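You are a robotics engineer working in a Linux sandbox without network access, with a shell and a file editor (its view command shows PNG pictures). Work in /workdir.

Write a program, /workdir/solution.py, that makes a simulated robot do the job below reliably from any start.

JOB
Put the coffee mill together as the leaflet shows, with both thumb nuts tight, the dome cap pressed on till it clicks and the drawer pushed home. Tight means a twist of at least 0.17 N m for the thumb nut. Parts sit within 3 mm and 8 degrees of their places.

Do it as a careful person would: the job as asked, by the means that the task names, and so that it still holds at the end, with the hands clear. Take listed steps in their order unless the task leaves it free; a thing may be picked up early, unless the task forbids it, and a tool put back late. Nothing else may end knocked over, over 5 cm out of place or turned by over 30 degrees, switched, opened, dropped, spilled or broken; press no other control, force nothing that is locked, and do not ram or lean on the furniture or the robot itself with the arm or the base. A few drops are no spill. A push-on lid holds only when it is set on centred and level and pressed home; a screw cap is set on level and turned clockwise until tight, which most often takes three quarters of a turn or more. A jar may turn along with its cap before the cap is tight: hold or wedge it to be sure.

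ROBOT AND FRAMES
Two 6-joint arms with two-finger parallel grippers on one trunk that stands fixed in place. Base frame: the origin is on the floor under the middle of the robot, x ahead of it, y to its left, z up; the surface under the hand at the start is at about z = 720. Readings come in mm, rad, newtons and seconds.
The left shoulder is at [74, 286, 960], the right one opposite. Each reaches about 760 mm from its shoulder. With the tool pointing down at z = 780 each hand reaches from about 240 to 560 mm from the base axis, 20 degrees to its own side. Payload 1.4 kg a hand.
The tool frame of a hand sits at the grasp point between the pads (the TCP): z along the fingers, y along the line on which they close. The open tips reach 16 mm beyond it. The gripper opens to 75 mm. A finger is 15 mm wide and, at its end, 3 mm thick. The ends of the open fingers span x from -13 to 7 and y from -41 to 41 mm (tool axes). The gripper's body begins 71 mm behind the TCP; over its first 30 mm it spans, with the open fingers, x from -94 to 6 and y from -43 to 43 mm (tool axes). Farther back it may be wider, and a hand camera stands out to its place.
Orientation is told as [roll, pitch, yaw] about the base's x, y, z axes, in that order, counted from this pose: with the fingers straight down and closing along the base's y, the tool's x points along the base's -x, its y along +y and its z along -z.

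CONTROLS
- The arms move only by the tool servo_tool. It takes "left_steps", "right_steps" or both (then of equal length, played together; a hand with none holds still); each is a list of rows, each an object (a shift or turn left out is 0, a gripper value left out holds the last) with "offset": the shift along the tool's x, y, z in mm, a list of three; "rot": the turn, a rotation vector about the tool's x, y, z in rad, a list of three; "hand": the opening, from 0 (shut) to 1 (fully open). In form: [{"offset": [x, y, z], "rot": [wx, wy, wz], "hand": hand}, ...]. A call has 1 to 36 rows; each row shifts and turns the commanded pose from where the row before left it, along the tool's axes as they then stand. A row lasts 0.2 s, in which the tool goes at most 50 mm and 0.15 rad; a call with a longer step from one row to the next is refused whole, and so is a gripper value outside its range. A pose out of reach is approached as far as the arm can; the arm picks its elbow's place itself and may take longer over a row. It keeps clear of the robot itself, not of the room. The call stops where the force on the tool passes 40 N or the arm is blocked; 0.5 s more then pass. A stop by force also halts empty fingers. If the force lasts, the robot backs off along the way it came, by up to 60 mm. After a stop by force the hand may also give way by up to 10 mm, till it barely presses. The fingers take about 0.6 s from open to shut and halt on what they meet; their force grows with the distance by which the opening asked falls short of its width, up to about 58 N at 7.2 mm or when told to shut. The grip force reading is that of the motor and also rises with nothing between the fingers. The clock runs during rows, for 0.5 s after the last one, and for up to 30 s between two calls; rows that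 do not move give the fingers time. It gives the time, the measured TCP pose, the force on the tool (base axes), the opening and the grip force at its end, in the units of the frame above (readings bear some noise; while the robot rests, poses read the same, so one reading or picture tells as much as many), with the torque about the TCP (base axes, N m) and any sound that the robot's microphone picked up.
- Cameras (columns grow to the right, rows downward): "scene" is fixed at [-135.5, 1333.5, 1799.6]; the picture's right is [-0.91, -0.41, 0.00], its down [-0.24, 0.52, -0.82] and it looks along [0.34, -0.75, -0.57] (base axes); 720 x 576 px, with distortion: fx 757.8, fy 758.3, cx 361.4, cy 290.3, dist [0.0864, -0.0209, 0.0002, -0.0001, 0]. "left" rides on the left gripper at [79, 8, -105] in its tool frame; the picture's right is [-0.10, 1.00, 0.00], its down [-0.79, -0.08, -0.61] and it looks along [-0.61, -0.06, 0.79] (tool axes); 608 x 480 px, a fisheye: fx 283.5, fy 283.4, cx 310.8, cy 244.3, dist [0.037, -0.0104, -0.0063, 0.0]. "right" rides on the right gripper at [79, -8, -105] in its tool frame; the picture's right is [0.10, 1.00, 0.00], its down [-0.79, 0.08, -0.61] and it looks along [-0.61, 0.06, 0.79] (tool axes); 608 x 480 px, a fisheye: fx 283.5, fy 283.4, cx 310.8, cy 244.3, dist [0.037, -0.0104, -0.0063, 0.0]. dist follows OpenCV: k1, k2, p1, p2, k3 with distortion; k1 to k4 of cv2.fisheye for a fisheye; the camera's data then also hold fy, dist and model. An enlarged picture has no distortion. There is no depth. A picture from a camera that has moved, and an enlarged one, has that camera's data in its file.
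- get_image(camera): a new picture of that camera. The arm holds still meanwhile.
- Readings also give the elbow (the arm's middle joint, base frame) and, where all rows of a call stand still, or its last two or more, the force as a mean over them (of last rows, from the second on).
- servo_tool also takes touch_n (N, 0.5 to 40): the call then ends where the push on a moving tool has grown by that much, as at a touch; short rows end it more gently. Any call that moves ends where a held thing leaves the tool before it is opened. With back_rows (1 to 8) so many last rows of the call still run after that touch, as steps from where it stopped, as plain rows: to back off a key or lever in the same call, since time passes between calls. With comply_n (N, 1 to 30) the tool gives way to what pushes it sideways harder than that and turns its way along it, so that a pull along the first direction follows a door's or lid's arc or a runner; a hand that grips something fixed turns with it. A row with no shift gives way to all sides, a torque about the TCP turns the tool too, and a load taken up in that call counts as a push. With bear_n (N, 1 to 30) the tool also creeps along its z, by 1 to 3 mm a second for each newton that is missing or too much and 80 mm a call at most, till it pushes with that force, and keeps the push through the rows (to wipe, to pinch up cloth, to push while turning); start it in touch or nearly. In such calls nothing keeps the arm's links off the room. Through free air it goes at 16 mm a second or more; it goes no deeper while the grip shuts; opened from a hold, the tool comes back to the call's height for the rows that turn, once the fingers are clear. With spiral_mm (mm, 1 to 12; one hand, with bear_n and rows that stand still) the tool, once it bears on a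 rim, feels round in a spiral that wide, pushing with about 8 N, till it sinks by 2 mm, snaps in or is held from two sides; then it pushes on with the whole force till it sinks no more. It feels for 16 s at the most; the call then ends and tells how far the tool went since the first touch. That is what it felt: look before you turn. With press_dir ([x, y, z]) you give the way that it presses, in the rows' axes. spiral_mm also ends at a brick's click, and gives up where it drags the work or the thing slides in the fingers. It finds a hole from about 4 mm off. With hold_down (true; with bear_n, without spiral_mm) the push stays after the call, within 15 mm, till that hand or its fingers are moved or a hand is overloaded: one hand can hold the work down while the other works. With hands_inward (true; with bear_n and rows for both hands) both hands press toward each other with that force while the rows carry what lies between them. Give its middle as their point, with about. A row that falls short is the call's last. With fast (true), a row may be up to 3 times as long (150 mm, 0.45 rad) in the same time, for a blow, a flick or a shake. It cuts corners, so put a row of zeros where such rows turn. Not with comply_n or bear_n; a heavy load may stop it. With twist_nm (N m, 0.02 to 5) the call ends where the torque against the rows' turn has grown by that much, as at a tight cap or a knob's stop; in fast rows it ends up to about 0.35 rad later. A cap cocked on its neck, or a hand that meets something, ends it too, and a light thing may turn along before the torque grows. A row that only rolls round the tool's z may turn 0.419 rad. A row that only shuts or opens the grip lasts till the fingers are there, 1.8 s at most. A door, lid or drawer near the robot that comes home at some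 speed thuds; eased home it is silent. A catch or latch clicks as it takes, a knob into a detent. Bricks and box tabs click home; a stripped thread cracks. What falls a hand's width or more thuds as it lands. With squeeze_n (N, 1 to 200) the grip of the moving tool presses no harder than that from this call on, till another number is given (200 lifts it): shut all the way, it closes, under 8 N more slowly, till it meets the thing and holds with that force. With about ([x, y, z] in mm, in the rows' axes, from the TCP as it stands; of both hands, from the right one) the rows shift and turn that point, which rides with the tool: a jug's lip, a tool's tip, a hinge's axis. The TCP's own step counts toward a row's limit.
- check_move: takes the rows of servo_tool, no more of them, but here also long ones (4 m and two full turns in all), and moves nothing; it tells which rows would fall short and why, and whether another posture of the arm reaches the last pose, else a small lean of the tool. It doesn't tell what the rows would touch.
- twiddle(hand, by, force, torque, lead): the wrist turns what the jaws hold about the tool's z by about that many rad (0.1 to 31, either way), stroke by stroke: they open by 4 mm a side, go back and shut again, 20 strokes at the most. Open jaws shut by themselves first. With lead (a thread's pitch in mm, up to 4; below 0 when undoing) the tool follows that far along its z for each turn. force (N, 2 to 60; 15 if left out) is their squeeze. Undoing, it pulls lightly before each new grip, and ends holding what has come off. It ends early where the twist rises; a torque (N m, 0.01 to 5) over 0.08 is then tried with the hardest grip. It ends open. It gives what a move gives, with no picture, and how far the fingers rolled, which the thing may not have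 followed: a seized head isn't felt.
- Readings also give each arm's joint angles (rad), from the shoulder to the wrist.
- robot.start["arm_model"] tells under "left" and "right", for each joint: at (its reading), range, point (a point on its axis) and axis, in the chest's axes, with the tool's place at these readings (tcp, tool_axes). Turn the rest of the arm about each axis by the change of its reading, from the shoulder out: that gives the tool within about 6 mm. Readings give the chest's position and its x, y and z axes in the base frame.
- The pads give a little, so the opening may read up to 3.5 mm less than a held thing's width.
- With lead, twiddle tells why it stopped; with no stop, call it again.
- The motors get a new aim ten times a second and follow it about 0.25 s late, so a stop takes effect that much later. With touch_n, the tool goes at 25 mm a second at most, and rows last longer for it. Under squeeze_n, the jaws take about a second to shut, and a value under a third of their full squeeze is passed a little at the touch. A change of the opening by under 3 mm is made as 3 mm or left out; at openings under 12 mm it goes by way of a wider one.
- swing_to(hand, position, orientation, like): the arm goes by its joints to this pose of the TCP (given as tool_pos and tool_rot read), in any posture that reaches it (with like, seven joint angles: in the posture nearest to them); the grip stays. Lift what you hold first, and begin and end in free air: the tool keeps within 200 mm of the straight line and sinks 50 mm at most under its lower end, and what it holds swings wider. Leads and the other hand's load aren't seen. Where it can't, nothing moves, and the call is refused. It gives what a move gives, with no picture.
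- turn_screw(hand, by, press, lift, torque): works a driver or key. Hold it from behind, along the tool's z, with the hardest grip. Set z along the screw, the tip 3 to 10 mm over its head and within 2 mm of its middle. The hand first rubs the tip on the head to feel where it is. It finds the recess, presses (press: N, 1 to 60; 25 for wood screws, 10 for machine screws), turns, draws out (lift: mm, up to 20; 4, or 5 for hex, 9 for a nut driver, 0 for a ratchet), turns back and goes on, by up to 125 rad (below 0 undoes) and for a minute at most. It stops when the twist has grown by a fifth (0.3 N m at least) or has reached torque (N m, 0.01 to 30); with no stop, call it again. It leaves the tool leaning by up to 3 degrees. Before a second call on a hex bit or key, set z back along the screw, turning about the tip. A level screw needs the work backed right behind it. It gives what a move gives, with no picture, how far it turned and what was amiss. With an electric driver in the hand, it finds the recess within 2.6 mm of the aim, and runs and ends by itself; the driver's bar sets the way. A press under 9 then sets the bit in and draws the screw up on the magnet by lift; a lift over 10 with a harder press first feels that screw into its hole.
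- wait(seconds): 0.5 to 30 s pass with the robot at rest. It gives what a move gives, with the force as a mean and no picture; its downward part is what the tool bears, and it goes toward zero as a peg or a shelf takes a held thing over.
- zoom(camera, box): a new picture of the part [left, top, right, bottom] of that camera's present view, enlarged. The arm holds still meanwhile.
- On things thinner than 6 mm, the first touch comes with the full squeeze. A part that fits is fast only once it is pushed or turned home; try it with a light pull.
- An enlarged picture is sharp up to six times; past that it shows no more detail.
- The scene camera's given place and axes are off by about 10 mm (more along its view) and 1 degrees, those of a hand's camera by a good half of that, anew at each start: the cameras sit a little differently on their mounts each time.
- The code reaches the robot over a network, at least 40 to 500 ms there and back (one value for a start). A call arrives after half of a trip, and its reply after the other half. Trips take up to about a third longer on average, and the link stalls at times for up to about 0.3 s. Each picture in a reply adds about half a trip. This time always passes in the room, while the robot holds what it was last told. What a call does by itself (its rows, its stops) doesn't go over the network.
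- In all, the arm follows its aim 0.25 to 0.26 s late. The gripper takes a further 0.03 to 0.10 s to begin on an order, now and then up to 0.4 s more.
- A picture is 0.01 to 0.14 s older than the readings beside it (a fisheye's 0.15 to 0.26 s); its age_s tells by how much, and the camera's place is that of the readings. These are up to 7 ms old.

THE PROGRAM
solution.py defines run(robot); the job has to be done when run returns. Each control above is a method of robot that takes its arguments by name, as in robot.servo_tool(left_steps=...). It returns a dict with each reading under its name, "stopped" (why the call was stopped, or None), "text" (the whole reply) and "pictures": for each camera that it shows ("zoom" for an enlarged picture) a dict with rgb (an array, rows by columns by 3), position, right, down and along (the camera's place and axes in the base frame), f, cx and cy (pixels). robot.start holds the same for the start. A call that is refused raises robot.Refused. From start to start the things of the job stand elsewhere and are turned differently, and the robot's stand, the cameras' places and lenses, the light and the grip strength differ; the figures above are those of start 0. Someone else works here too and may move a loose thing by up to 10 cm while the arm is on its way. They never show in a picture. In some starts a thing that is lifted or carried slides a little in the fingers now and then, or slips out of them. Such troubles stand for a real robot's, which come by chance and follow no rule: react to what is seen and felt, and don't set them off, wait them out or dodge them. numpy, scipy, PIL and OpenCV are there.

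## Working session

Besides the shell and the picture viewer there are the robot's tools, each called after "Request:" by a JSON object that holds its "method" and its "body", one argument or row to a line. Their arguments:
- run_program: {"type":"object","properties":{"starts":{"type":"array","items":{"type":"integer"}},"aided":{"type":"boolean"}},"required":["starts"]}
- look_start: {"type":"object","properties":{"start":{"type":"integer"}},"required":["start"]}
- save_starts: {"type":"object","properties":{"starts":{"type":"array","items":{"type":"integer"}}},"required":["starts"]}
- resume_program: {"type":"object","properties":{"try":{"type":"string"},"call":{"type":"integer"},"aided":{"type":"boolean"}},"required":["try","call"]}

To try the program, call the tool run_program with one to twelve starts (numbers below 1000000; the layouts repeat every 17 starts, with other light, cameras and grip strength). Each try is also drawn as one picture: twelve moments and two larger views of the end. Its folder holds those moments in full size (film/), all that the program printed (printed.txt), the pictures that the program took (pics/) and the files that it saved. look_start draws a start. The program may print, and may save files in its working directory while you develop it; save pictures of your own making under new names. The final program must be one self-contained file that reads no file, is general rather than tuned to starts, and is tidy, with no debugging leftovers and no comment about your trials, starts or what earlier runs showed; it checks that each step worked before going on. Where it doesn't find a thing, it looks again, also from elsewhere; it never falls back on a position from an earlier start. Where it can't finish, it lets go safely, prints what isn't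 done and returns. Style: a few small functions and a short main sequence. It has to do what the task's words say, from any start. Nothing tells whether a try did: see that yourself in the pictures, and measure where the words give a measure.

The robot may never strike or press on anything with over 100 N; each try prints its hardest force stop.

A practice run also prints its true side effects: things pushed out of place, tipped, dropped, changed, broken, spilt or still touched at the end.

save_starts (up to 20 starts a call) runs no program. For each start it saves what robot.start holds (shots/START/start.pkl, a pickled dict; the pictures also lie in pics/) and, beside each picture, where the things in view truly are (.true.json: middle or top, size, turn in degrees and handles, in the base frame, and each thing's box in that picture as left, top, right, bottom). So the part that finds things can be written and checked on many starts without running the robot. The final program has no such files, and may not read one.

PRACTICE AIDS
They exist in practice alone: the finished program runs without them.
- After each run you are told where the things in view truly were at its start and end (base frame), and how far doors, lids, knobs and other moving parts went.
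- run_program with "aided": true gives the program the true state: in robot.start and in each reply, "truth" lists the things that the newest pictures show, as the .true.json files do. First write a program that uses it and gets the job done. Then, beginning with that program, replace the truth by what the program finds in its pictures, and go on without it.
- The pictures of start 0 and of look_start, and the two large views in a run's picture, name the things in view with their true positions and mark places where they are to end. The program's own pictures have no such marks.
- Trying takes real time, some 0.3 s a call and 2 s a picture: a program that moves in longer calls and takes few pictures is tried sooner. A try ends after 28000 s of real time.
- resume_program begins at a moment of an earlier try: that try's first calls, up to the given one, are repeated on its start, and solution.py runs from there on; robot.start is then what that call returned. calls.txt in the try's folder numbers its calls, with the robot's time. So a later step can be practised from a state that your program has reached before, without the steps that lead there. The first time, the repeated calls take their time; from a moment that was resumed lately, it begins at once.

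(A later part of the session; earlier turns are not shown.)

```bash
cd /workdir; cat src/a_geo.py src/b_shapes.py src/c_vision.py
```

```text
"""Puts the coffee mill together. Lengths are in mm and angles in rad.

Poses are given in the bench frame: its origin is the middle of the case's top, x points away
from the drawer's opening and z up.
"""
import copy

import cv2
import numpy as np
from scipy.optimize import least_squares
from scipy.spatial.transform import Rotation

inv = np.linalg.inv
X, Y, Z = np.eye(3)
DOWN = np.diag([-1., 1., -1.])
RNG = np.random.default_rng(0)


class Trouble(Exception):
    """A step that did not work out."""


# ---------------------------------------------------------------- geometry

def length(v):
    return np.linalg.norm(v, axis=-1)


def unit(v):
    return v / (length(v)[..., None] + 1e-12)


def turn(v):
    v = np.asarray(v, float)
    return Rotation.from_rotvec(v.reshape(-1, 3)).as_matrix().reshape(v.shape + (3,))


def pose(p=(0, 0, 0), R=np.eye(3)):
    T = np.zeros(np.broadcast_shapes(np.shape(p)[:-1], np.shape(R)[:-2]) + (4, 4))
    T[..., :3, :3], T[..., :3, 3], T[..., 3, 3] = R, p, 1
    return T


def spin(axis, angle):
    return pose(R=turn(np.multiply.outer(angle, axis)))


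def lifted(T, height):
    return pose(np.multiply.outer(height, Z)) @ T


def turned(T, angle, centre):
    """T turned about the vertical through centre."""
    return pose(centre) @ spin(Z, angle) @ pose(-centre) @ T


def tool(p, yaw=0., tilt=0.):
    """A tool pose whose fingers lean from straight down toward the heading yaw."""
    return pose(p) @ spin(Z, yaw) @ spin(Y, -np.asarray(tilt)) @ pose(R=DOWN)


def apply(T, P):
    return P @ np.swapaxes(T[..., :3, :3], -1, -2) + (T[..., None, :3, 3] if np.ndim(P) > 1 else T[..., :3, 3])


def nudge(T, d):
    return pose(T[:3, 3] + d[:3], turn(d[3:]) @ T[:3, :3])


def diff(T, T0):
    """The shift and rotation vector that nudge T0 to T."""
    return np.r_[T[:3, 3] - T0[:3, 3], Rotation.from_matrix(T[:3, :3] @ T0[:3, :3].T).as_rotvec()]


def lean(T):
    return np.arccos(np.clip(T[..., 2, 2], -1, 1))


def circle(count):
    return np.arange(count) * 2 * np.pi / count


# ---------------------------------------------------------------- arm kinematics

SHOULDER, UPPER, FORE, WRIST = 20, 264, 252.3, 74
TCP = pose([-43.5, 0, -166.6], DOWN)
LIMITS = np.array([[-2., 2.], [-1.53, 2.05], [.3, 2.6], [-4.43, -1.37], [-1.4, 1.4], [-2.05, 2.05]])


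def forward(q):
    """The tool pose for joint angles q, from the arm's foot axis at shoulder height."""
    links = [(0 * Z, Z), (SHOULDER * X, Y), (UPPER * Z, Y), (FORE * Z, Y), (-WRIST * Z, X), (0 * Z, Z)]
    T = np.eye(4)
    for k, (link, axis) in enumerate(links):
        T = T @ pose(link) @ spin(axis, q[..., k])
    return T @ TCP


def joints(T):
    """The inverse of forward. The elbow's angle is 0 where T is out of reach."""
    W = T @ inv(TCP)
    x, y, z = np.moveaxis(W[..., :3, 3], -1, 0)
    heading = np.arctan2(y, x)
    M = spin(Z, -heading) @ W
    pitch = np.arctan2(M[..., 0, 2], M[..., 2, 2])
    r, z = np.hypot(x, y) - SHOULDER + WRIST * np.sin(pitch), z + WRIST * np.cos(pitch)
    elbow = np.arccos(np.clip((r * r + z * z - UPPER ** 2 - FORE ** 2) / (2 * UPPER * FORE), -1, 1))
    shoulder = np.arctan2(r, z) - np.arctan2(FORE * np.sin(elbow), UPPER + FORE * np.cos(elbow))
    return np.stack([heading, shoulder, elbow, pitch - shoulder - elbow,
                     np.arcsin(np.clip(-M[..., 1, 2], -1, 1)), np.arctan2(M[..., 1, 0], M[..., 1, 1])], -1)


# ---------------------------------------------------------------- shapes
# A solid is a stack of rings of points, as an array (ring, point, xyz).

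def lathe(profile, at=np.eye(4), sides=32, lobes=0, depth=0.):
    a = circle(sides)
    k = (1 + depth * np.cos(lobes * a)) * (1 + (np.pi / sides) ** 2 / 2)
    return apply(at, np.array([np.c_[r * k * np.cos(a), r * k * np.sin(a), np.full(sides, z)] for r, z in profile]))


def frame(profile, at=(0, 0, 0)):
    return np.array([[(x, y, z), (-x, y, z), (-x, -y, z), (x, -y, z)] for x, y, z in profile], float) + at


def box(x0, x1, y0, y1, z0, z1):
    x, y = (x1 - x0) / 2, (y1 - y0) / 2
    return frame([(0, 0, z0), (x, y, z0), (x, y, z1), (0, 0, z1)], (x0 + x, y0 + y, 0))


def rod(r, z0, z1, at=(0, 0, 0)):
    return lathe([(0, z0), (r, z0), (r, z1), (0, z1)], pose(at), 20)


def tube(inner, outer, z0, z1):
    return lathe([(inner, z0), (outer, z0), (outer, z1), (inner, z1), (inner, z0)])


def surface(solids, step):
    """Points all over the solids, about step apart."""
    points = []
    for g in solids:
        h = np.roll(g, -1, 1)
        for a, b, c, d in np.stack([g[:-1], h[:-1], g[1:], h[1:]], 2).reshape(-1, 4, 3):
            s = np.linspace(0, 1, 2 + int(max(length(b - a), length(d - c)) / step))[:, None]
            t = np.linspace(0, 1, 2 + int(max(length(c - a), length(d - b)) / step))[:, None, None]
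            points.append(((1 - t) * (a + s * (b - a)) + t * (c + s * (d - c))).reshape(-1, 3))
    points = np.concatenate(points)
    return points[np.unique(np.round(points / step * 1.3), axis=0, return_index=True)[1]]


class Shape:
    """Triangles that hide things, and points along the edges that may show in a picture."""

    def __init__(self, solids, step, least=25):
        self.solids, self.least = solids, least
        triangles, edges = [], []
        for g in solids:
            h = np.roll(g, -1, 1)
            n = unit(np.cross(h[1:] - g[:-1], g[1:] - h[:-1]))
            triangles += [np.stack([g[:-1], h[:-1], h[1:]], 2), np.stack([g[:-1], h[1:], g[1:]], 2)]
            edges += [np.stack([g[1:-1], h[1:-1], n[:-1], n[1:]], 2), np.stack([g[:-1], g[1:], n, np.roll(n, 1, 1)], 2)]
            if np.allclose(g[0], g[-1]):
                edges.append(np.stack([g[0], h[0], n[-1], n[0]], 1))
        self.triangles = np.concatenate([t.reshape(-1, 3, 3) for t in triangles])
        edges = np.concatenate([e.reshape(-1, 4, 3) for e in edges])
        span = edges[:, 1] - edges[:, 0]
        bent = (length(span) > 1e-6) & ((edges[:, 2] * edges[:, 3]).sum(1) < .9999)
        counts = np.maximum(1, np.round(length(span) / step)).astype(int) * bent
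        i = np.repeat(np.arange(len(edges)), counts)
        along = (np.arange(len(i)) - (np.cumsum(counts) - counts)[i] + .5) / counts[i]
        self.points = edges[i, 0] + along[:, None] * span[i]
        self.tangents, self.normals = unit(span[i]), edges[i, 2:]
        self.weights = np.minimum(1, length(span[i]) / counts[i] / step)
        self.sharp = (self.normals[:, 0] * self.normals[:, 1]).sum(1) < .8

    def hides(self, T, eye, P):
        corners = apply(T, self.triangles) - eye
        corners = corners[np.linalg.det(corners) < -1e-3]
        if not len(corners) or not len(P):
            return np.zeros(len(P), bool)
        mix = inv(corners).transpose(2, 0, 1).reshape(-1, 3).astype(np.float32) @ (P - eye).T.astype(np.float32)
        mix = mix.reshape(3, len(corners), -1)
        return ((mix.min(0) > 0) & (mix.sum(0) > 1 + .6 / length(P - eye))).any(0)


TABLE, BOARD = -85., -73.
BOARD_EDGES = (-145, 75, -355, 355)
STUDS = np.array([[54., -54., 0.], [-54., 54., 0.]])
CASE = [frame([(0, 0, -17.5), (67.5, 67.5, -17.5), (67.5, 67.5, 0), (23, 23, 0), (23, 23, -17), (0, 0, -17)]),
        box(-67.5, 67.5, -67.5, 67.5, BOARD, -67), box(-52, 53, 44, 54, -67, -17.5), box(-52, 53, -54, -44, -67, -17.5),
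        rod(3, -17, 1), *[rod(3, 0, 16.5, stud) for stud in STUDS]]
BENCH = Shape(CASE + [box(*BOARD_EDGES, TABLE, BOARD)], 4, least=150)


def fingers(gap):
    sections = [(-69, -98, 8, 4.8, 28.5), (-62.6, -77, 8, 4.8, 27.4), (-12.3, -29, 6.7, .6, 7.6),
                (15.2, -5.4, 6.5, 0, 2.8), (16, -4.4, 5.7, .7, .8)]
    g = np.array([[(x1, y1, z), (x0, y1, z), (x0, y0, z), (x1, y0, z)] for z, x0, x1, y0, y1 in sections]) + gap / 2 * Y
    g = np.r_[g[:1] * 0 + g[0].mean(0), g, g[-1:] * 0 + g[-1].mean(0)]
    return [g, (g * [1, -1, 1])[:, ::-1]]


PALM = [box(-98, 8, -45, 45, -100, -69), rod(32, -200, -100, (-43.5, 0, 0))]


# ---------------------------------------------------------------- fitting shapes to pictures

FAINT = .065


class View:
    """A picture and the place of the camera that took it."""

    def __init__(self, picture, place):
        self.rgb, self.place, self.cache = picture['rgb'], place, {}
        self.focus, self.centre = picture['f'], np.array([picture['cx'], picture['cy']])
        self.fisheye = picture['dist'] if picture.get('model') == 'fisheye' else None
        self.size = np.array(self.rgb.shape[1::-1])
        log = np.log(self.rgb.astype(np.float32) + 60)
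        self.tones = cv2.GaussianBlur(2 * log - log.mean(2, keepdims=True), (0, 0), .9)

    def moved(self, T):
        view = copy.copy(self)
        view.place = T @ self.place
        return view

    def project(self, P):
        c = (P - self.place[:3, 3]) @ self.place[:3, :3]
        if self.fisheye is None:
            return c[..., :2] / np.maximum(c[..., 2:], 1e-3) * self.focus + self.centre
        a = np.arctan2(length(c[..., :2]), c[..., 2])[..., None]
        a = a * np.polyval([*self.fisheye[::-1], 1], np.minimum(a, 1.4) ** 2)
        return unit(c[..., :2]) * a * self.focus + self.centre

    def holds(self, u, border=3):
        return ((u > border) & (u < self.size - border)).all(-1)

    def contour(self, shape, T, others=()):
        """The shape's edge points that show: their indices, places, pixels and normals in the picture."""
        eye = self.place[:3, 3]
        front = ((apply(inv(T), eye) - shape.points)[:, None] * shape.normals).sum(2) > 0
        i = np.flatnonzero((front[:, 0] != front[:, 1]) | (shape.sharp & front[:, 0]))
        i = i[self.holds(self.project(apply(T, shape.points[i])))]
        for other, place in [*others, (shape, T)]:
            i = i[~other.hides(place, eye, apply(T, shape.points[i]))]
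        P = apply(T, shape.points[i])
        u = self.project(P)
        return i, P, u, unit(self.project(P + .1 * shape.tangents[i] @ T[:3, :3].T) - u)[:, ::-1] * [1, -1]

    def flow(self, P, centre):
        """How the pixels of P move with each shift, and with each turn about centre."""
        moves = [.01 * d + 0 * P for d in np.eye(3)] + [1e-4 * np.cross(d, P - centre) for d in np.eye(3)]
        return (self.project(P + np.array(moves)) - self.project(P)) / np.repeat([.01, 1e-4], 3)[:, None, None]

    def edges_across(self, u, normals, reach):
        """Offsets and strengths of the picture's edges along the normals at u."""
        step = max(1, reach / 12)
        offsets = np.arange(-14, 15) * step
        line = u[:, None] + offsets[:, None] * normals[:, None]
        tones = 0
        for side in (-2, 0, 2):
            q = (line + side * step * normals[:, None, ::-1] * [1, -1]).astype(np.float32)
            tones = tones + cv2.remap(self.tones, q, None, cv2.INTER_LINEAR, borderMode=cv2.BORDER_REPLICATE) / 3
        slope = length(tones[:, 2:] - tones[:, :-2])
        a, b, c = slope[:, :-2], slope[:, 1:-1], slope[:, 2:]
        peak = np.clip(.5 * (a - c) / np.minimum(a - 2 * b + c, -1e-6), -.5, .5)
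        return offsets[2:-2] + step * peak, b * ((b > a) & (b >= c))

    def edge_maps(self, cell):
        """For eight directions, how near each cell of the picture is to an edge of that direction."""
        if not self.cache:
            gx, gy = (cv2.Sobel(self.tones, cv2.CV_32F, k, 1 - k) / 4 for k in (1, 0))
            xx, xy, yy = (gx * gx).sum(2), (gx * gy).sum(2), (gy * gy).sum(2)
            power = xx + yy + 1e-9
            self.cache[0] = [(np.maximum(0, (np.cos(a) * (xx - yy) + 2 * np.sin(a) * xy) / power) ** 3
                              * power / (power + (1.5 * FAINT) ** 2)).astype(np.float32) for a in circle(8)]
        if cell not in self.cache:
            maps = np.array([cv2.GaussianBlur(cv2.dilate(m, np.ones((cell + 1, cell + 1)))[::cell, ::cell], (0, 0), .8)
                             for m in self.cache[0]])
            maps -= .6 * maps.mean(0)
            maps[:, [0, -1]] = maps[:, :, [0, -1]] = .05
            self.cache[cell] = maps
        return self.cache[cell]


def nearest_edge(offsets, strengths, expected, width):
    merit = strengths ** 3 / (strengths ** 3 + FAINT ** 3) * (1 + .3 * np.log1p(strengths / FAINT))
    merit = merit / (1 + ((offsets - expected[:, None]) / width) ** 2) ** 2
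    best = np.arange(len(merit)), merit.argmax(1)
    return offsets[best], merit[best]


def refine(sights, T, sigma, prior=None, reaches=(12, 6, 4)):
    """Pulls T onto the edges in sights, a list of (view, shape, others). Gives T and the share of edges met."""
    prior, stiffness, score = T if prior is None else prior, np.diag(1 / np.square(sigma)), 0
    for reach in reaches:
        rows = []
        for view, shape, others in sights:
            i, P, u, normals = view.contour(shape, T, others)
            if len(i) >= 5:
                rows.append(((view.flow(P, T[:3, 3]) * normals).sum(2).T, shape.weights[i],
                             *view.edges_across(u, normals, reach)))
        if not rows:
            return T, 0
        J, weights, offsets, strengths = map(np.concatenate, zip(*rows))
        d = np.zeros(6)
        for width in reach * np.array([.8, .6, .45, .35, .25]):
            y, w = nearest_edge(offsets, strengths, J @ d, width)
            w = w * weights / width ** 2
            d = np.linalg.solve(J.T * w @ J + stiffness, J.T * w @ y - stiffness @ diff(T, prior))
        T = nudge(T, d)
        met = nearest_edge(offsets, np.minimum(strengths, 2 * FAINT), J @ d, 2.5)[1] / 1.18
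        score = met @ weights / max(weights.sum(), shape.least)
    return T, score


def search(view, shape, guesses, sigma, others, keep, count):
    """The most promising poses round the guesses, each with the guess it came from."""
    outlines = []
    for T in guesses:
        i, P, u, normals = view.contour(shape, T, others)
        if len(i) >= 10:
            total = np.cumsum(shape.weights[i])
            k = np.searchsorted(total, np.linspace(0, total[-1], 122)[1:-1])
            flow = view.flow(P[k], T[:3, 3]) * np.array(sigma)[:, None, None]
            direction = np.round(np.arctan2(normals[k, 1], normals[k, 0]) / np.pi * 8).astype(int) % 8
            outlines.append((T, u[k], flow.astype(np.float32), direction))
    if not outlines:
        return []
    spread = np.median(length(outlines[0][2]), axis=1) + 1e-6
    first = int(np.clip(2 ** np.round(np.log2(spread.max() / 5)), 2, 16))
    seeds, width, count = [(k, np.zeros(6)) for k in range(len(outlines))], 1, max(300, count // len(outlines))
    for cell in (first, max(2, first // 2), max(2, first // 4)):
        maps, found = view.edge_maps(cell), []
        for k, seed in seeds:
            _, u, flow, direction = outlines[k]
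            z = np.r_[[seed], seed + width * RNG.standard_normal((count, 6))].astype(np.float32)
            q = np.clip(((u + np.tensordot(z, flow, 1)) / cell + .5).astype(int), 0, np.array(maps.shape[:0:-1]) - 1)
            merit = maps[direction, q[..., 1], q[..., 0]].mean(1) - .002 * (z * z).sum(1)
            found += [(merit[j], k, z[j]) for j in np.argsort(-merit)[:40]]
        seeds = []
        for _, k, z in sorted(found, key=lambda entry: -entry[0]):
            if len(seeds) < 16 and all(k != k1 or length(np.tensordot(z - z1, outlines[k][2], 1)).mean() > 1.5 * cell
                                       for k1, z1 in seeds):
                seeds.append((k, z))
        width, count = np.minimum(.6, .8 * cell / spread), 250
    return [(nudge(outlines[k][0], z * sigma), outlines[k][0]) for k, z in seeds[:keep]]


def fit(view, shape, guesses, sigma, others=(), keep=4, count=4000):
    """The pose within about sigma of one of the guesses that matches the view best, and its score."""
    results = [refine([(view, shape, others)], T, sigma, guess)
               for T, guess in search(view, shape, guesses, sigma, others, keep, count)]
    return max(results, key=lambda result: result[1], default=(guesses[0], 0))
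```

```bash
cd /workdir; cat src/d_arm.py src/e_plan.py
```

```text
# ---------------------------------------------------------------- the arms

OPEN = 75.
ERROR_SIZES = np.r_[np.full(6, .04), 300, 300, 10, np.full(3, .01)]


def camera_place(picture):
    return pose(picture['position'], np.c_[picture['right'], picture['down'], picture['along']])


def between(A, B, step, angle=.1):
    """Poses along the straight way from A to B."""
    d = diff(B, A)
    count = int(max(1, np.ceil(length(d[:3]) / step), np.ceil(length(d[3:]) / angle)))
    return np.array([nudge(A, d * k / count) for k in range(1, count + 1)])


class Arm:
    """One arm with its camera. It learns its joint offsets, its foot's place and its camera's turn from the bench."""

    def __init__(self, robot, side):
        self.robot, self.side, self.reply = robot, side, dict(robot.start)
        self.sign = 1 if side == 'left' else -1
        self.foot = np.array([60, 300 * self.sign, 960.])
        self.errors = np.r_[np.zeros(6), self.foot - [550, 0, 805], np.zeros(3)]
        self.expected = self.errors.copy()
        picture = robot.start['pictures'][side]
        self.lens = inv(self.raw()) @ camera_place(picture)
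        self.fisheye = View(picture, np.eye(4))
        self.sightings, self.fix = [], np.zeros(3)

    def call(self, name, **arguments):
        reply = getattr(self.robot, name)(**arguments)
        self.reply.update(reply)
        return reply

    def read(self, name):
        return np.array(self.reply[f'{self.side}_{name}'], float)

    def raw(self):
        return pose(self.read('tool_pos'), Rotation.from_euler('xyz', self.read('tool_rot')).as_matrix() @ DOWN)

    def gap(self):
        return float(self.read('finger_gap'))

    def angles(self):
        return joints(pose(-self.foot) @ self.raw()) + self.errors[:6]

    def forward(self, q):
        return pose(self.errors[6:9] + self.fix) @ forward(q)

    def joints(self, T):
        return joints(pose(-self.errors[6:9] - self.fix) @ T)

    def room(self, T):
        """How far each joint is from its limits at T."""
        q = self.joints(T) - self.errors[:6]
        return np.minimum(q - LIMITS[:, 0], LIMITS[:, 1] - q)

    def reaches(self, T):
        return self.room(T).min(-1) > 0

    def pose(self):
        return self.forward(self.angles())

    def camera(self):
        """The camera's place in the tool frame."""
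        return pose(R=turn(self.errors[9:])) @ self.lens

    def body(self):
        return Shape(fingers(self.gap()), 50), self.pose()

    def play(self, poses, gap=None, **options):
        """Moves through the poses, one row each. Gives why it stopped early, if it did."""
        raw = pose(self.foot) @ forward(self.joints(np.asarray(poses)) - self.errors[:6])
        steps = inv(np.r_[[self.raw()], raw[:-1]]) @ raw
        rows = [{'offset': d[:3].tolist(), 'rot': d[3:].tolist()} for d in (diff(s, np.eye(4)) for s in steps)]
        if gap is not None:
            rows[0]['hand'] = float(np.clip(gap / OPEN, 0, 1))
        for k in range(0, len(rows), 36):
            stopped = self.servo(rows[k:k + 36], **options)
            if stopped:
                return stopped

    def servo(self, rows, **options):
        return self.call('servo_tool', **{self.side + '_steps': rows}, **options)['stopped']

    def line(self, T, step=25, **options):
        return self.play(between(self.pose(), T, step), **options)

    def grip(self, gap, **options):
        self.servo([{'hand': float(np.clip(gap / OPEN, 0, 1))}], **options)

    def look(self, centre=None, radius=0):
        """The whole fisheye picture, or an enlarged one of a ball round centre."""
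        place = self.pose() @ self.camera()
        if centre is None:
            reply = self.call('get_image', camera=self.side)
        else:
            wide = self.fisheye.moved(place)
            half = max(45, radius * wide.focus / length(centre - place[:3, 3]))
            middle = np.clip(wide.project(centre), half, wide.size - half)
            corners = np.clip([middle - half, middle + half], 0, wide.size)
            reply = self.call('zoom', camera=self.side, box=corners.ravel().astype(int).tolist())
        return View(list(reply['pictures'].values())[0], self.pose() @ self.camera())

    def calibrate_camera(self):
        """Finds how the camera sits on the hand from pictures of the fingers."""
        sights = []
        for gap in (25, OPEN):
            self.grip(gap)
            view = self.look(self.pose()[:3, 3], 62).moved(inv(self.pose()))
            sights.append((view, Shape(fingers(self.gap()), 2), ()))
        sigma = (7, 5, 8, .01, .01, .01)
        starts = [T for view, shape, _ in sights for T, _ in search(view, shape, [np.eye(4)], sigma, (), 4, 20000)]
        T, score = max((refine(sights, T, sigma, np.eye(4), (18, 12, 6, 4)) for T in starts), key=lambda r: r[1])
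        if score > .55:
            self.lens = inv(T) @ self.lens
        return score > .55

    def find_bench(self, covers=()):
        """Looks at the bench and corrects the arm's idea of where it is."""
        view = self.look()
        guesses, sigma = [np.eye(4)], (4, 4, 4, .015, .015, .015)
        if len(self.sightings) < 3:
            sigma = (20, 20, 12, .04, .04, .05)
        if not self.sightings:
            guesses = [pose([x, y, 0]) for x in range(-100, 101, 40) for y in range(-140, 141, 40)]
        T, score = fit(view, BENCH, guesses, sigma, [self.body(), *covers], 6, 6000 * len(guesses[:8]))
        if score > .55:
            self.learn(inv(T) @ view.place)
        return score > .55

    def learn(self, camera):
        self.sightings.append((joints(pose(-self.foot) @ self.raw()), camera))
        q, cameras = map(np.array, zip(*self.sightings))

        def misfits(e):
            D = pose(e[6:9]) @ forward(q + e[:6]) @ pose(R=turn(e[9:])) @ self.lens @ inv(cameras)
            return np.c_[D[:, :3, 3] / 1.2, Rotation.from_matrix(D[:, :3, :3]).as_rotvec() / .005]

        self.errors = least_squares(lambda e: np.r_[misfits(e).ravel(), (e - self.expected) / ERROR_SIZES],
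                                    self.errors, loss='soft_l1', f_scale=2, x_scale=np.minimum(ERROR_SIZES, 10)).x
        self.fix = -1.2 * misfits(self.errors)[-1, :3]


# ---------------------------------------------------------------- planning

CELL, CORNER, CELLS = 2., np.array([-640., -760.]), (500, 760)
MARGINS, CROWDING = (1.5, 4, 8, 14), np.array([np.inf, 2, 1, .4])
SLACK, LOOSE = 12, 6
FINGER_POINTS = surface(fingers(0), 6)
FINGER_POINTS = np.r_[FINGER_POINTS[FINGER_POINTS[:, 2] > -24], surface(fingers(0), 12)]
PALM_POINTS = surface([box(-101, 11, -48, 48, -100, -67), rod(36, -190, -100, (-43.5, 0, 0))], 16)
CAMERA_POINTS = surface([box(-14, 14, -14, 14, -27, 2)], 14)
CASE_POINTS = surface(CASE, 1.5)


def hand_points(gap, camera=None):
    """Points on the hand and its camera, in the tool frame, each with the height it has to keep clear."""
    points = np.r_[FINGER_POINTS + np.outer(np.where(FINGER_POINTS[:, 1] < 0, -gap / 2, gap / 2), Y), PALM_POINTS]
    if camera is not None:
        housing = apply(camera, CAMERA_POINTS)
        points = np.r_[points, housing, np.linspace(housing.mean(0), [0, 0, -140], 10)]
    return points, .6 + .06 * np.maximum(0, length(points - 16 * Z) - gap / 2 - 15)


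def cells(P):
    return tuple(np.moveaxis(np.clip(((P[..., :2] - CORNER) / CELL + .5).astype(int), 0, np.array(CELLS) - 1), -1, 0))


def disc(radius):
    k = np.arange(-int(radius + .5), int(radius + .5) + 1)
    return (np.hypot(k[:, None], k) <= radius + .3).astype(np.uint8)


def cell_places():
    return np.moveaxis(np.indices(CELLS), 0, -1) * CELL + CORNER


def ground(P):
    """The height of the bare bench under P."""
    x0, x1, y0, y1 = BOARD_EDGES
    return np.where((P[..., 0] >= x0) & (P[..., 0] <= x1) & (P[..., 1] >= y0) & (P[..., 1] <= y1), BOARD, TABLE)


class Terrain:
    """The height of everything on the bench, widened by each of the margins."""

    def __init__(self, heights, points):
        self.heights = heights.astype(np.float32)
        np.maximum.at(self.heights, cells(points), points[:, 2])
        self.widened = np.stack([cv2.dilate(self.heights, disc(m / CELL)) for m in MARGINS], -1)

    def crowding(self, T, points, clear):
        """A cost for each pose by how near the points come to anything: infinite where they hit."""
        costs = []
        for some in np.array_split(T, 1 + len(T) // 500):
            P = apply(some, points)
            near = (self.widened[cells(P)] > (P[..., 2] - clear)[..., None]).any(1)
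            costs.append(np.where(near, CROWDING, 0).sum(1))
        return np.concatenate(costs)


def strain(arm, T):
    """A cost for each tool pose by how far it leans and how near the joints are to their limits."""
    room, tilt = arm.room(T), np.pi - lean(T)
    cost = 12 * (np.maximum(0, .4 - room) ** 2).sum(-1) + 3 * np.maximum(0, tilt - .35) ** 2
    return np.where((room.min(-1) > 0) & (tilt < 1.25), cost, np.inf)


def effort(arm, terrain, T, gaps, start):
    """The cost of having the hand at each of the poses T, opened by gaps, when it comes from start."""
    cost, gaps = strain(arm, T) + strain(arm, start), np.broadcast_to(gaps, T.shape[:-2])
    for gap in np.unique(gaps):
        i = np.isfinite(cost) & (gaps == gap)
        cost[i] += terrain.crowding(T[i], *hand_points(gap, arm.camera()))
    return cost


def picking_effort(arm, terrain, part, place):
    """For each grasp, the cost of picking the part up from the place."""
    T = place @ part.grasps
    return part.flaws + effort(arm, terrain, T, part.widths + SLACK, lifted(T, 25))


def seating_effort(arm, terrain, part, grasps, widths):
    """For each of the grasps and each seat, the cost of putting the part in."""
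    starts, ends = (places @ grasps[:, None] for places in part.way_in(part.seats))
    return effort(arm, terrain, ends, widths[:, None] + LOOSE, starts)


def route(arm, terrain, T, gap, load=None):
    """Tool poses along a free way to T. The load is points that ride with the tool."""
    points, clear = hand_points(gap, arm.camera())
    if load is not None:
        points, clear = np.r_[points, load], np.r_[clear, np.zeros(len(load))]
    ends, ways = (arm.pose(), T), []
    for height in (-85, -30, 0, 30, 60, 100, 140, 180):
        stops = arm.joints(np.array([ends[0], *(drawn_in(arm, lifted(E, max(0, height - E[2, 3]))) for E in ends), T]))
        legs = [np.linspace(a, b, 2 + int(np.abs(b - a) @ [10, 10, 7, 4, 4, 3] * 4))[1:] for a, b in zip(stops, stops[1:])]
        way = arm.forward(np.concatenate(legs))
        away = np.minimum(*(length(apply(way, points[::40]) - apply(E, points[::40])).max(1) for E in ends))
        cost = np.minimum(terrain.crowding(way, points, clear), 30) * (away > 4)
        cost += np.minimum(terrain.crowding(way, points, clear + 10), 6) * (away > 30)
        ways.append((cost.sum() + .01 * height, way))
    return min(ways, key=lambda entry: entry[0])[1]


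def drawn_in(arm, T):
    """T, moved toward the shoulder as far as it takes to reach it."""
    options = pose(np.outer(np.arange(0, 200, 8), unit((arm.errors[6:9] - T[:3, 3]) * [1, 1, 0]))) @ T
    return options[np.argmax(arm.reaches(options))]


def paced(way, start):
    """Thins a dense way out to rows that speed up and slow down gently."""
    way = np.r_[[start], way]
    steps = np.array([diff(B, A) for A, B in zip(way, way[1:])])
    total = np.r_[0, np.cumsum(np.maximum(length(steps[:, :3]) / 44, length(steps[:, 3:]) / .135) + 1e-6)]
    count = int(total[-1]) + 4
    speeds = np.minimum(1, np.minimum(np.arange(1, count + 1), np.arange(count, 0, -1)) / 3)
    marks = np.interp(np.cumsum(speeds) / speeds.sum() * total[-1], total, np.arange(len(way)))
    return [nudge(way[k], steps[k] * (mark - k)) for mark, k in zip(marks, np.minimum(marks.astype(int), len(steps) - 1))]
```

```bash
cd /workdir; cat src/f_parts.py src/g_work.py src/z_dev.py old/x5.py /tmp/m.py tools/mk.sh
```

```text
# ---------------------------------------------------------------- the parts

def pad_spots(tilt, height):
    """Places on the pads for the middle of a band of that height: by how low the fingertips come, or fixed."""
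    tip = np.interp(tilt, [-.5, 0, .5, .85], [-5, .5, 3.5, 6.5])
    drop = max((6.5 - tip) * np.sin(tilt), (-5.4 - tip) * np.sin(tilt))
    up = np.array([-np.sin(tilt), 0, -np.cos(tilt)])
    return [[tip, 0, 16] + (height / 2 - drop - level) * up for level in (-6, -2, 1.5, 3.5)] + [(-1, 0, 12), (-3, 0, 8)]


def hold(centre, height, width, headings=circle(24), flaw=0.):
    """Grasps (tool poses in the part's frame) on an upright band of a part, with their widths and flaws."""
    tilts = np.radians(np.arange(-132, 133, 6))
    spots = np.array([pad_spots(tilt, height) for tilt in tilts])
    G = (tool(centre, np.reshape(headings, (-1, 1, 1)), tilts[:, None]) @ pose(-spots)).reshape(-1, 4, 4)
    x, _, z = np.moveaxis(apply(inv(G), centre + np.outer(np.linspace(-.5, .5, 7) * height, Z)), -1, 0)
    inside = np.minimum.reduce([6.5 - x, 16 - z, .76 * (x + 5.4) + .65 * (15.2 - z)])
    cover = np.clip(inside / 3 + .2, 0, 1).mean(1)
    good = cover > .3
    return G[good], np.full(good.sum(), width), flaw + 5 * (1 - cover[good])


class Part:
    """A loose part: its shape, the ways to hold it, and the poses in which it sits in the mill."""

    def __init__(self, name, solids, holds, seat, rise, turns=24, fall=0):
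        self.name, self.rise, self.fall = name, rise, fall
        self.points = surface(solids, 1.5)
        self.middle = (self.points.min(0) + self.points.max(0)) / 2
        self.radius = length(self.points - self.middle).max()
        self.shape = Shape(solids, np.clip(self.radius / 25, 1, 3))
        alone = Terrain(np.full(CELLS, -1e3), self.points)
        free = np.concatenate([np.isfinite(alone.crowding(G, hand_points(w[0] + SLACK)[0], 0)) for G, w, _ in holds])
        self.grasps, self.widths, self.flaws = (np.concatenate(column)[free] for column in zip(*holds))
        self.seats = seat @ spin(Z, circle(turns))
        self.pose, self.mounted = None, False

    def centre(self, T=None):
        return apply(self.pose if T is None else T, self.middle)

    def way_in(self, seats):
        """The part's poses at the start and at the end of its way into the seats."""
        return lifted(seats, self.rise), lifted(seats, self.fall)


class Drawer(Part):
    def way_in(self, seats):
        return pose([-112, 0, 6]) @ seats, pose([-62, 0, 3]) @ seats


def make_parts():
    drawer = [frame([(0, 0, 0), (45.5, 42, 0), (45.5, 42, 36.6), (42, 38.5, 36.6), (42, 38.5, 4), (0, 0, 4)], (45.5, 0, 0)),
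              box(-7, 0, -48, 48, 0, 43.5),
              lathe([(3.5, 0), (3.5, 7), (8.7, 9), (8.7, 17), (6, 20), (0, 20)], pose([-7, 0, 24]) @ spin(Y, -np.pi / 2), 20)]
    burr = [frame([(11, 11, 0), (22, 22, 0), (22, 22, 17.7), (21.9, 21.9, 17.7)]),
            lathe([(21.5, 17.7), (21.1, 17.7), (21.1, 28.1), (16.5, 28.1), (16.5, 0)])]
    spindle = [lathe([(0, 0), (14.3, 0), (14.3, 6.6), (6.5, 24), (4.8, 24), (4.8, 62.2), (0, 62.2)]),
               box(-3.3, 3.3, -3.3, 3.3, 62.2, 81.7), lathe([(2.9, 81.7), (2.9, 87.5), (2.4, 89), (1.5, 90), (0, 90)], sides=20)]
    hopper = [box(-65, 65, -65, 65, 0, 2.2), lathe([(21, 2.2), (33, 22.7), (39.5, 39.7), (36.8, 39.7), (18, 2.2)]),
              tube(5.6, 11, 34, 52.8), *[lathe([(3.9, 2.25), (3.8, 2.25), (3.8, 0)], pose(s), 20) for s in STUDS]]
    nut = [lathe([(3.3, 0), (8, 0), (8, 3.7), (12.3, 3.7), (12.3, 14), (3.3, 14), (3.3, 0)])]
    collar = [lathe([(5, 0), (16, 0), (16, 9), (5, 9), (5, 0)], sides=48, lobes=12, depth=.05)]
    crank = [frame([(4, 4, 0), (8.9, 8.9, 0), (8.9, 8.9, 10.8), (4, 4, 10.8), (4, 4, 0)]), box(8.9, 80, -5.7, 5.7, 0, 4),
             lathe([(5.2, 4), (5.8, 11), (9.6, 15), (12, 18.4), (11.7, 26.7), (9.6, 29.5), (5.4, 31.5), (0, 31.8)], pose(73 * X), 20)]
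    cap = [lathe([(0, 0), (8, 0), (8, 11), (6.7, 13.5), (5, 15.8), (0, 16.5)])]
    two, four = circle(2), circle(4)
    return [
        Drawer('drawer', drawer, [hold((24, y, 29), 14, 3.5, two) for y in (-40.2, 40.2)]
               + [hold((-3.5, 0, 37), 12, 7, two + np.pi / 2)], pose([-52, 0, -67]), 0, turns=1),
        Part('bush', [tube(3.6, 8, 0, 10)], [hold((0, 0, 5), 10, 16)], pose(-17.5 * Z), 24, fall=7),
        Part('burr', burr, [hold((0, 0, 23), 10, 42), hold((0, 0, 12), 11, 44, four, 1)], pose(-17.5 * Z), 26, turns=4, fall=2),
        Part('spindle', spindle, [hold((0, 0, 48), 16, 9.6), hold((0, 0, 72), 16, 7, four)], pose(-7.5 * Z), 26, turns=4),
        Part('hopper', hopper, [hold((0, 0, 47), 11, 22)], pose(), 92, turns=2),
        *[Part('nut', nut, [hold((0, 0, 9), 10, 24.5)], pose(stud + 2.2 * Z), 22) for stud in STUDS],
        Part('collar', collar, [hold((0, 0, 4.5), 9, 32)], pose(53 * Z), 36),
        Part('crank', crank, [hold((0, 0, 6), 10, 18, two), hold((0, 0, 8), 6, 18, two + np.pi / 2, 1)],
             pose(62 * Z) @ spin(Z, -np.pi / 2), 28, turns=1),
        Part('cap', cap, [hold((0, 0, 6.5), 9, 16)], pose(73 * Z), 16)]


# ---------------------------------------------------------------- handling the parts

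class Workshop:
    """The two arms and what is known of the bench."""

    def __init__(self, robot):
        self.left, self.right = Arm(robot, 'left'), Arm(robot, 'right')
        self.parts = make_parts()
        self.heights = ground(cell_places())

    def terrain(self, without=None):
        things = [apply(p.pose, p.points) for p in self.parts if p.pose is not None and p is not without]
        stand = cell_places()[..., 0] < self.right.errors[6] + 105
        return Terrain(np.where(stand, 95, self.heights), np.concatenate([CASE_POINTS, *things]))

    def covers(self, without=None):
        """The things that may hide others."""
        return [(p.shape, p.pose) for p in self.parts if p.pose is not None and p is not without]

    def travel(self, arm, T, gap=None, part=None):
        """Moves the hand to T, round whatever is in the way. The part is the one that it holds."""
        load = None if part is None else apply(part.in_hand, part.points[::1 + len(part.points) // 300])
        way = route(arm, self.terrain(part), T, max(arm.gap(), gap or 0), load)
        if arm.play(paced(way, arm.pose()), gap):
            raise Trouble('the hand was stopped on its way')


def settle(arm, T, within=.8, tries=5):
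    """Takes up what the soft joints leave of a move."""
    for _ in range(tries):
        error = diff(T, arm.pose())
        if length(error[:3] * [1, 1, .7]) < within and length(error[3:]) < .012:
            break
        arm.line(T, 6)


# ================================================================ DEV ONLY
import pickle, time, os
np.set_printoptions(precision=2, suppress=True, linewidth=170)
DEG = np.array([1, 1, 1, 57.3, 57.3, 57.3])
DEV = dict(calls=0, n=0, log=[], truth={}, t0=time.process_time())
_call = Arm.call
def call(self, name, **k):
    r = _call(self, name, **k); DEV['calls'] += 1; DEV['t'] = r.get('t')
    for t in r.get('truth', []):
        if 'yaw' in t: DEV['truth'].setdefault(t['name'], []).append(t)
    extra = {a: b for a, b in k.items() if not a.endswith('_steps')}
    if name not in ('get_image', 'zoom') and (r['stopped'] or extra):
        txt = ' | '.join(l for l in r['text'].split('\n') if l and not l.startswith(('left_', 'right_', 'chest', 't:', 'truth', 'stops so')) and 'joints allow' not in l)
        print(f"   #{DEV['calls']} {name} {({a: (np.round(b,2).tolist() if isinstance(b,list) else b) for a,b in extra.items()})} F{self.read('wrist_force')} M{self.read('wrist_torque')} gap {self.gap()} :: {txt[:260]}")
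    return r
Arm.call = call
def draw(view, items, others=()):
    im = np.ascontiguousarray(view.rgb.copy())
    for shape, T in items:
        for u in view.contour(shape, T, others)[2]:
            cv2.circle(im, tuple(np.round(u * 16).astype(int)), 14, (0, 255, 0), -1, cv2.LINE_AA, 4)
    return im
def show(view, items, others=(), tag=''):
    DEV['n'] += 1
    cv2.imwrite(f"d{DEV['n']:03d}_{tag.replace(' ','_')}.jpg", draw(view, items, others)[..., ::-1])
    return DEV['n']
def slim(view):
    return dict(png=cv2.imencode('.png', view.rgb)[1], place=view.place, f=view.focus, cx=view.centre[0], cy=view.centre[1], dist=view.fisheye, model='fisheye' if view.fisheye is not None else None)
import builtins
_logf = open('log.txt', 'w')
def print(*a, **k):
    builtins.print(*a, **k, file=_logf, flush=True)
def yaw_of(T): return np.arctan2(T[1,0],T[0,0])
def calibrate(shop):
    L,R=shop.left,shop.right
    for arm in(L,R): shop.travel(arm,tool([-220,arm.sign*400,220],arm.sign*.2,.3))
    for arm in(R,L):
        s=arm.sign
        for k,(p,yaw,tilt) in enumerate((([-200,200,190],-.3,.2),([-150,130,120],-1.0,0.),([-170,20,100],.3,.1),([-60,200,130],-1.2,.3),([-30,20,70],-.5,.7))):
            T=drawn_in(arm,tool(np.array(p)*[1,s,1],yaw*s,tilt));shop.travel(arm,T)
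            if k==0: print('cam',arm.calibrate_camera(),arm.lens[:3,3])
            print(arm.find_bench(),arm.fix,end=' ')
        print(arm.errors[:6]*57,arm.errors[6:9],arm.errors[9:]*57)
        shop.travel(arm,tool([-220,arm.sign*400,220],arm.sign*.2,.3))
def from_truth(shop):
    tr=DEV['truth'];case=np.array([*tr['coffee mill case'][0]['centre'][:2],805.])
    for p in shop.parts:
        ts={tuple(t['centre']):t for n,l in tr.items() if n.split()[-1]==p.name for t in l};ts=sorted(ts.values(),key=lambda t:t['centre'])
        t=ts[-1 if p.name=='nut' and p.seats[0,0,3]>0 else 0];y=np.radians(t['yaw']+(0 if p.name=='crank' else 90));p.guesses=[]
        for tl in [np.zeros(3)] if t['tilt']<2 else [np.radians(t['tilt'])*np.array([np.cos(a),np.sin(a),0]) for a in circle(12)]:
            for dy in ([0] if p.name!='collar' else [0,.13,.26,.39]):
                R=turn(tl)@turn([0,0,y+dy]);p.guesses.append(pose(t['centre']-case-R@p.middle,R))
        p.pose=p.guesses[0]
def see(shop,arm,part,guesses,sigma,tag):
    v=arm.look(part.centre(guesses[0]),part.radius+12);others=[arm.body(),*shop.covers(part),(BENCH,np.eye(4))]
    T,s=fit(v,part.shape,guesses,sigma,others,count=4000*min(4,len(guesses)))
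    n=show(v,[(part.shape,T)],others,part.name+' '+tag);print(f' d{n} {part.name} {tag} score {s:.2f}',T[:3,3],'lean',round(lean(T)*57,1),'moved',diff(T,guesses[0])*DEG)
    return T,s
def see_held(shop,arm,part,tag):
    P=arm.pose();v=arm.look(part.centre(P@part.in_hand),part.radius+12).moved(inv(P));others=[(s,inv(P)@T) for s,T in[arm.body(),*shop.covers(part),(BENCH,np.eye(4))]]
    T,s=fit(v,part.shape,[part.in_hand],(2,1,2,.02,.06,.02),others)
    n=show(v,[(part.shape,T)],others,part.name+' '+tag);print(f' d{n} held {part.name} {tag} score {s:.2f} moved',diff(T,part.in_hand)*DEG,'world',(arm.pose()@T)[:3,3],round(lean(arm.pose()@T)*57,1))
    part.in_hand=T;return s
def pick(shop,arm,part):
    c=part.centre();az=np.arctan2(*(c-arm.errors[6:9])[1::-1])
    if len(part.guesses)>1:
        shop.travel(arm,drawn_in(arm,tool(c+70*Z,az,.3)),OPEN)
        part.pose,s=see(shop,arm,part,part.guesses,(5,5,4,.06,.06,.06),'first')
    t=time.process_time();terrain=shop.terrain(part)
    cost=picking_effort(arm,terrain,part,part.pose)
    i=np.argsort(cost)[:600];i=i[np.isfinite(cost[i])]
    total=cost[i,None]+seating_effort(arm,terrain,part,part.grasps[i],part.widths[i])
    a,k=np.unravel_index(total.argmin(),total.shape);G,w=part.grasps[i[a]],part.widths[i[a]];part.seat=part.seats[k]
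    print('plan',part.name,len(i),'cost',cost[i[a]],part.flaws[i[a]],total.min(),'G',G[:3,3],'tilt',np.degrees(np.arccos(-G[2,2])).round(),'w',w,'yaw',np.degrees(yaw_of(part.pose@G@pose(R=DOWN))).round(),np.degrees(yaw_of(part.seat@G@pose(R=DOWN))).round(),'t',round(time.process_time()-t,1))
    if not np.isfinite(total.min()): raise Trouble('no grasp')
    shop.travel(arm,lifted(part.pose@G,25),w+SLACK+4)
    def keep(T,old):
        return T if len(part.seats)<24 else T@spin(Z,-yaw_of(inv(old)@T))
    T,s=see(shop,arm,part,[part.pose],(4,4,3,.03,.03,.05),'hover');part.pose=keep(T,part.pose)
    arm.line(lifted(part.pose@G,3),8);settle(arm,part.pose@G)
    for k in range(3):
        T,s=see(shop,arm,part,[part.pose],(2,2,1.5,.02,.02,.03),'at');part.pose=keep(T,part.pose)
        e=diff(arm.pose(),part.pose@G);print('   off',e*DEG)
        if length(e[:3])<1.5:break
        settle(arm,part.pose@G)
    part.in_hand=inv(arm.pose())@part.pose;part.width=w
    arm.grip(0);print('   gap',arm.gap(),arm.read('finger_force'))
    arm.line(lifted(arm.pose(),30),8);see_held(shop,arm,part,'lifted')
def align(shop,arm,part,height):
    for k in range(3):
        T=lifted(part.seat,height)@inv(part.in_hand);settle(arm,T)
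        arm.find_bench([(part.shape,arm.pose()@part.in_hand),*shop.covers(part)])
        if k==0: see_held(shop,arm,part,'above')
        e=diff(arm.pose()@part.in_hand,lifted(part.seat,height));print('   align',e*DEG,'fix',arm.fix)
        if length(e[:2])<1: break
def where(arm,part): return diff(arm.pose()@part.in_hand,part.seat)*DEG
def feel(arm,part,**k):
    arm.servo([{}]*3,press_dir=(arm.raw()[:3,:3].T@arm.raw()[:3,:3]@arm.pose()[:3,:3].T@-Z).tolist(),**k);print('   at',where(arm,part))
def release(shop,arm,part):
    part.pose=arm.pose()@part.in_hand
    arm.line(arm.pose());arm.grip(part.width+LOOSE);arm.line(lifted(arm.pose(),20),8);arm.find_bench(shop.covers(part))
    part.pose,s=see(shop,arm,part,[part.pose],(3,3,4,.05,.05,.05),'released')
def checkpoint(shop,name):
    r=shop.left.robot;shop.left.robot=shop.right.robot=None
    keep=[a.reply for a in(shop.left,shop.right)]
    for a in(shop.left,shop.right): a.reply={k:v for k,v in a.reply.items() if k!='pictures'}
    pickle.dump((shop.__dict__ and pack(shop),DEV['calls']),open(f'cp_{name}.pkl','wb'));shop.left.robot=shop.right.robot=r;print('CHECKPOINT',name,DEV['calls'])
def pack(shop):
    return dict(heights=shop.heights,arms=[{k:v for k,v in a.__dict__.items() if k not in('robot','fisheye')} for a in(shop.left,shop.right)],parts=[{k:v for k,v in p.__dict__.items() if k in('pose','mounted','in_hand','seat','width','guesses')} for p in shop.parts])
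def restore(robot,path):
    d,DEV['calls']=pickle.load(open(path,'rb'));st=robot.start
    class Fake: start=pickle.load(open('/workdir/shots/0/start.pkl','rb'))
    shop=Workshop(Fake);shop.heights=d['heights']
    for a,v in zip((shop.left,shop.right),d['arms']): a.__dict__.update(v);a.robot=robot
    for p,v in zip(shop.parts,d['parts']): p.__dict__.update(v)
    return shop
def run(robot):
    shop=Workshop(robot);calibrate(shop);from_truth(shop);checkpoint(shop,'cal');arm=shop.right
    for part,h in zip(shop.parts[1:4],(20,20,10)):
        pick(shop,arm,part)
        shop.travel(arm,lifted(part.seat,part.rise)@inv(part.in_hand),part=part)
        align(shop,arm,part,part.rise);checkpoint(shop,part.name)
        for z in np.arange(part.rise-3,h-7,-3):
            arm.line(lifted(part.seat,z)@inv(part.in_hand),2);print('   z',z,where(arm,part),arm.read('wrist_force'))
        feel(arm,part,bear_n=8,spiral_mm=4);see_held(shop,arm,part,'in')
        release(shop,arm,part)
#!/bin/bash
cd /workdir; cat "$@" > solution.py
```

```bash
cd /workdir; ls runs v | head -100; ls runs/009_start*/ | head -80; cat runs/009_start2/log.txt 2>/dev/null | head -120
```

```text
runs:
002_start0
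003_start1
004_start2
005_start0
005_start14
005_start3
005_start8
006_start2
006_start5
006_start9
007_start5
007_start7
008_start5
009_start5
009_start7

v:
a.png
b.png
c.png
runs/009_start5/:
calls.txt
cp_burr.pkl
cp_bush.pkl
cp_cal.pkl
cp_spindle.pkl
d001_bush_hover.jpg
d002_bush_at.jpg
d003_bush_at.jpg
d004_bush_lifted.jpg
d005_bush_above.jpg
d006_bush_in.jpg
d007_bush_released.jpg
d008_burr_hover.jpg
d009_burr_at.jpg
d010_burr_at.jpg
d011_burr_at.jpg
d012_burr_lifted.jpg
d013_burr_above.jpg
d014_burr_in.jpg
d015_burr_released.jpg
d016_spindle_hover.jpg
d017_spindle_at.jpg
d018_spindle_at.jpg
d019_spindle_at.jpg
d020_spindle_lifted.jpg
d021_spindle_above.jpg
d022_spindle_in.jpg
d023_spindle_released.jpg
film
film.png
log.txt
pics
printed.txt
solution.py

runs/009_start7/:
calls.txt
cp_burr.pkl
cp_bush.pkl
cp_cal.pkl
cp_spindle.pkl
d001_bush_hover.jpg
d002_bush_at.jpg
d003_bush_at.jpg
d004_bush_lifted.jpg
d005_bush_above.jpg
d006_bush_in.jpg
d007_bush_released.jpg
d008_burr_first.jpg
d009_burr_hover.jpg
d010_burr_at.jpg
d011_burr_at.jpg
d012_burr_at.jpg
d013_burr_lifted.jpg
d014_burr_above.jpg
d015_burr_in.jpg
d016_burr_released.jpg
d017_spindle_hover.jpg
d018_spindle_at.jpg
d019_spindle_at.jpg
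d020_spindle_at.jpg
d021_spindle_lifted.jpg
d022_spindle_above.jpg
d023_spindle_in.jpg
d024_spindle_released.jpg
film
film.png
log.txt
pics
printed.txt
solution.py
```

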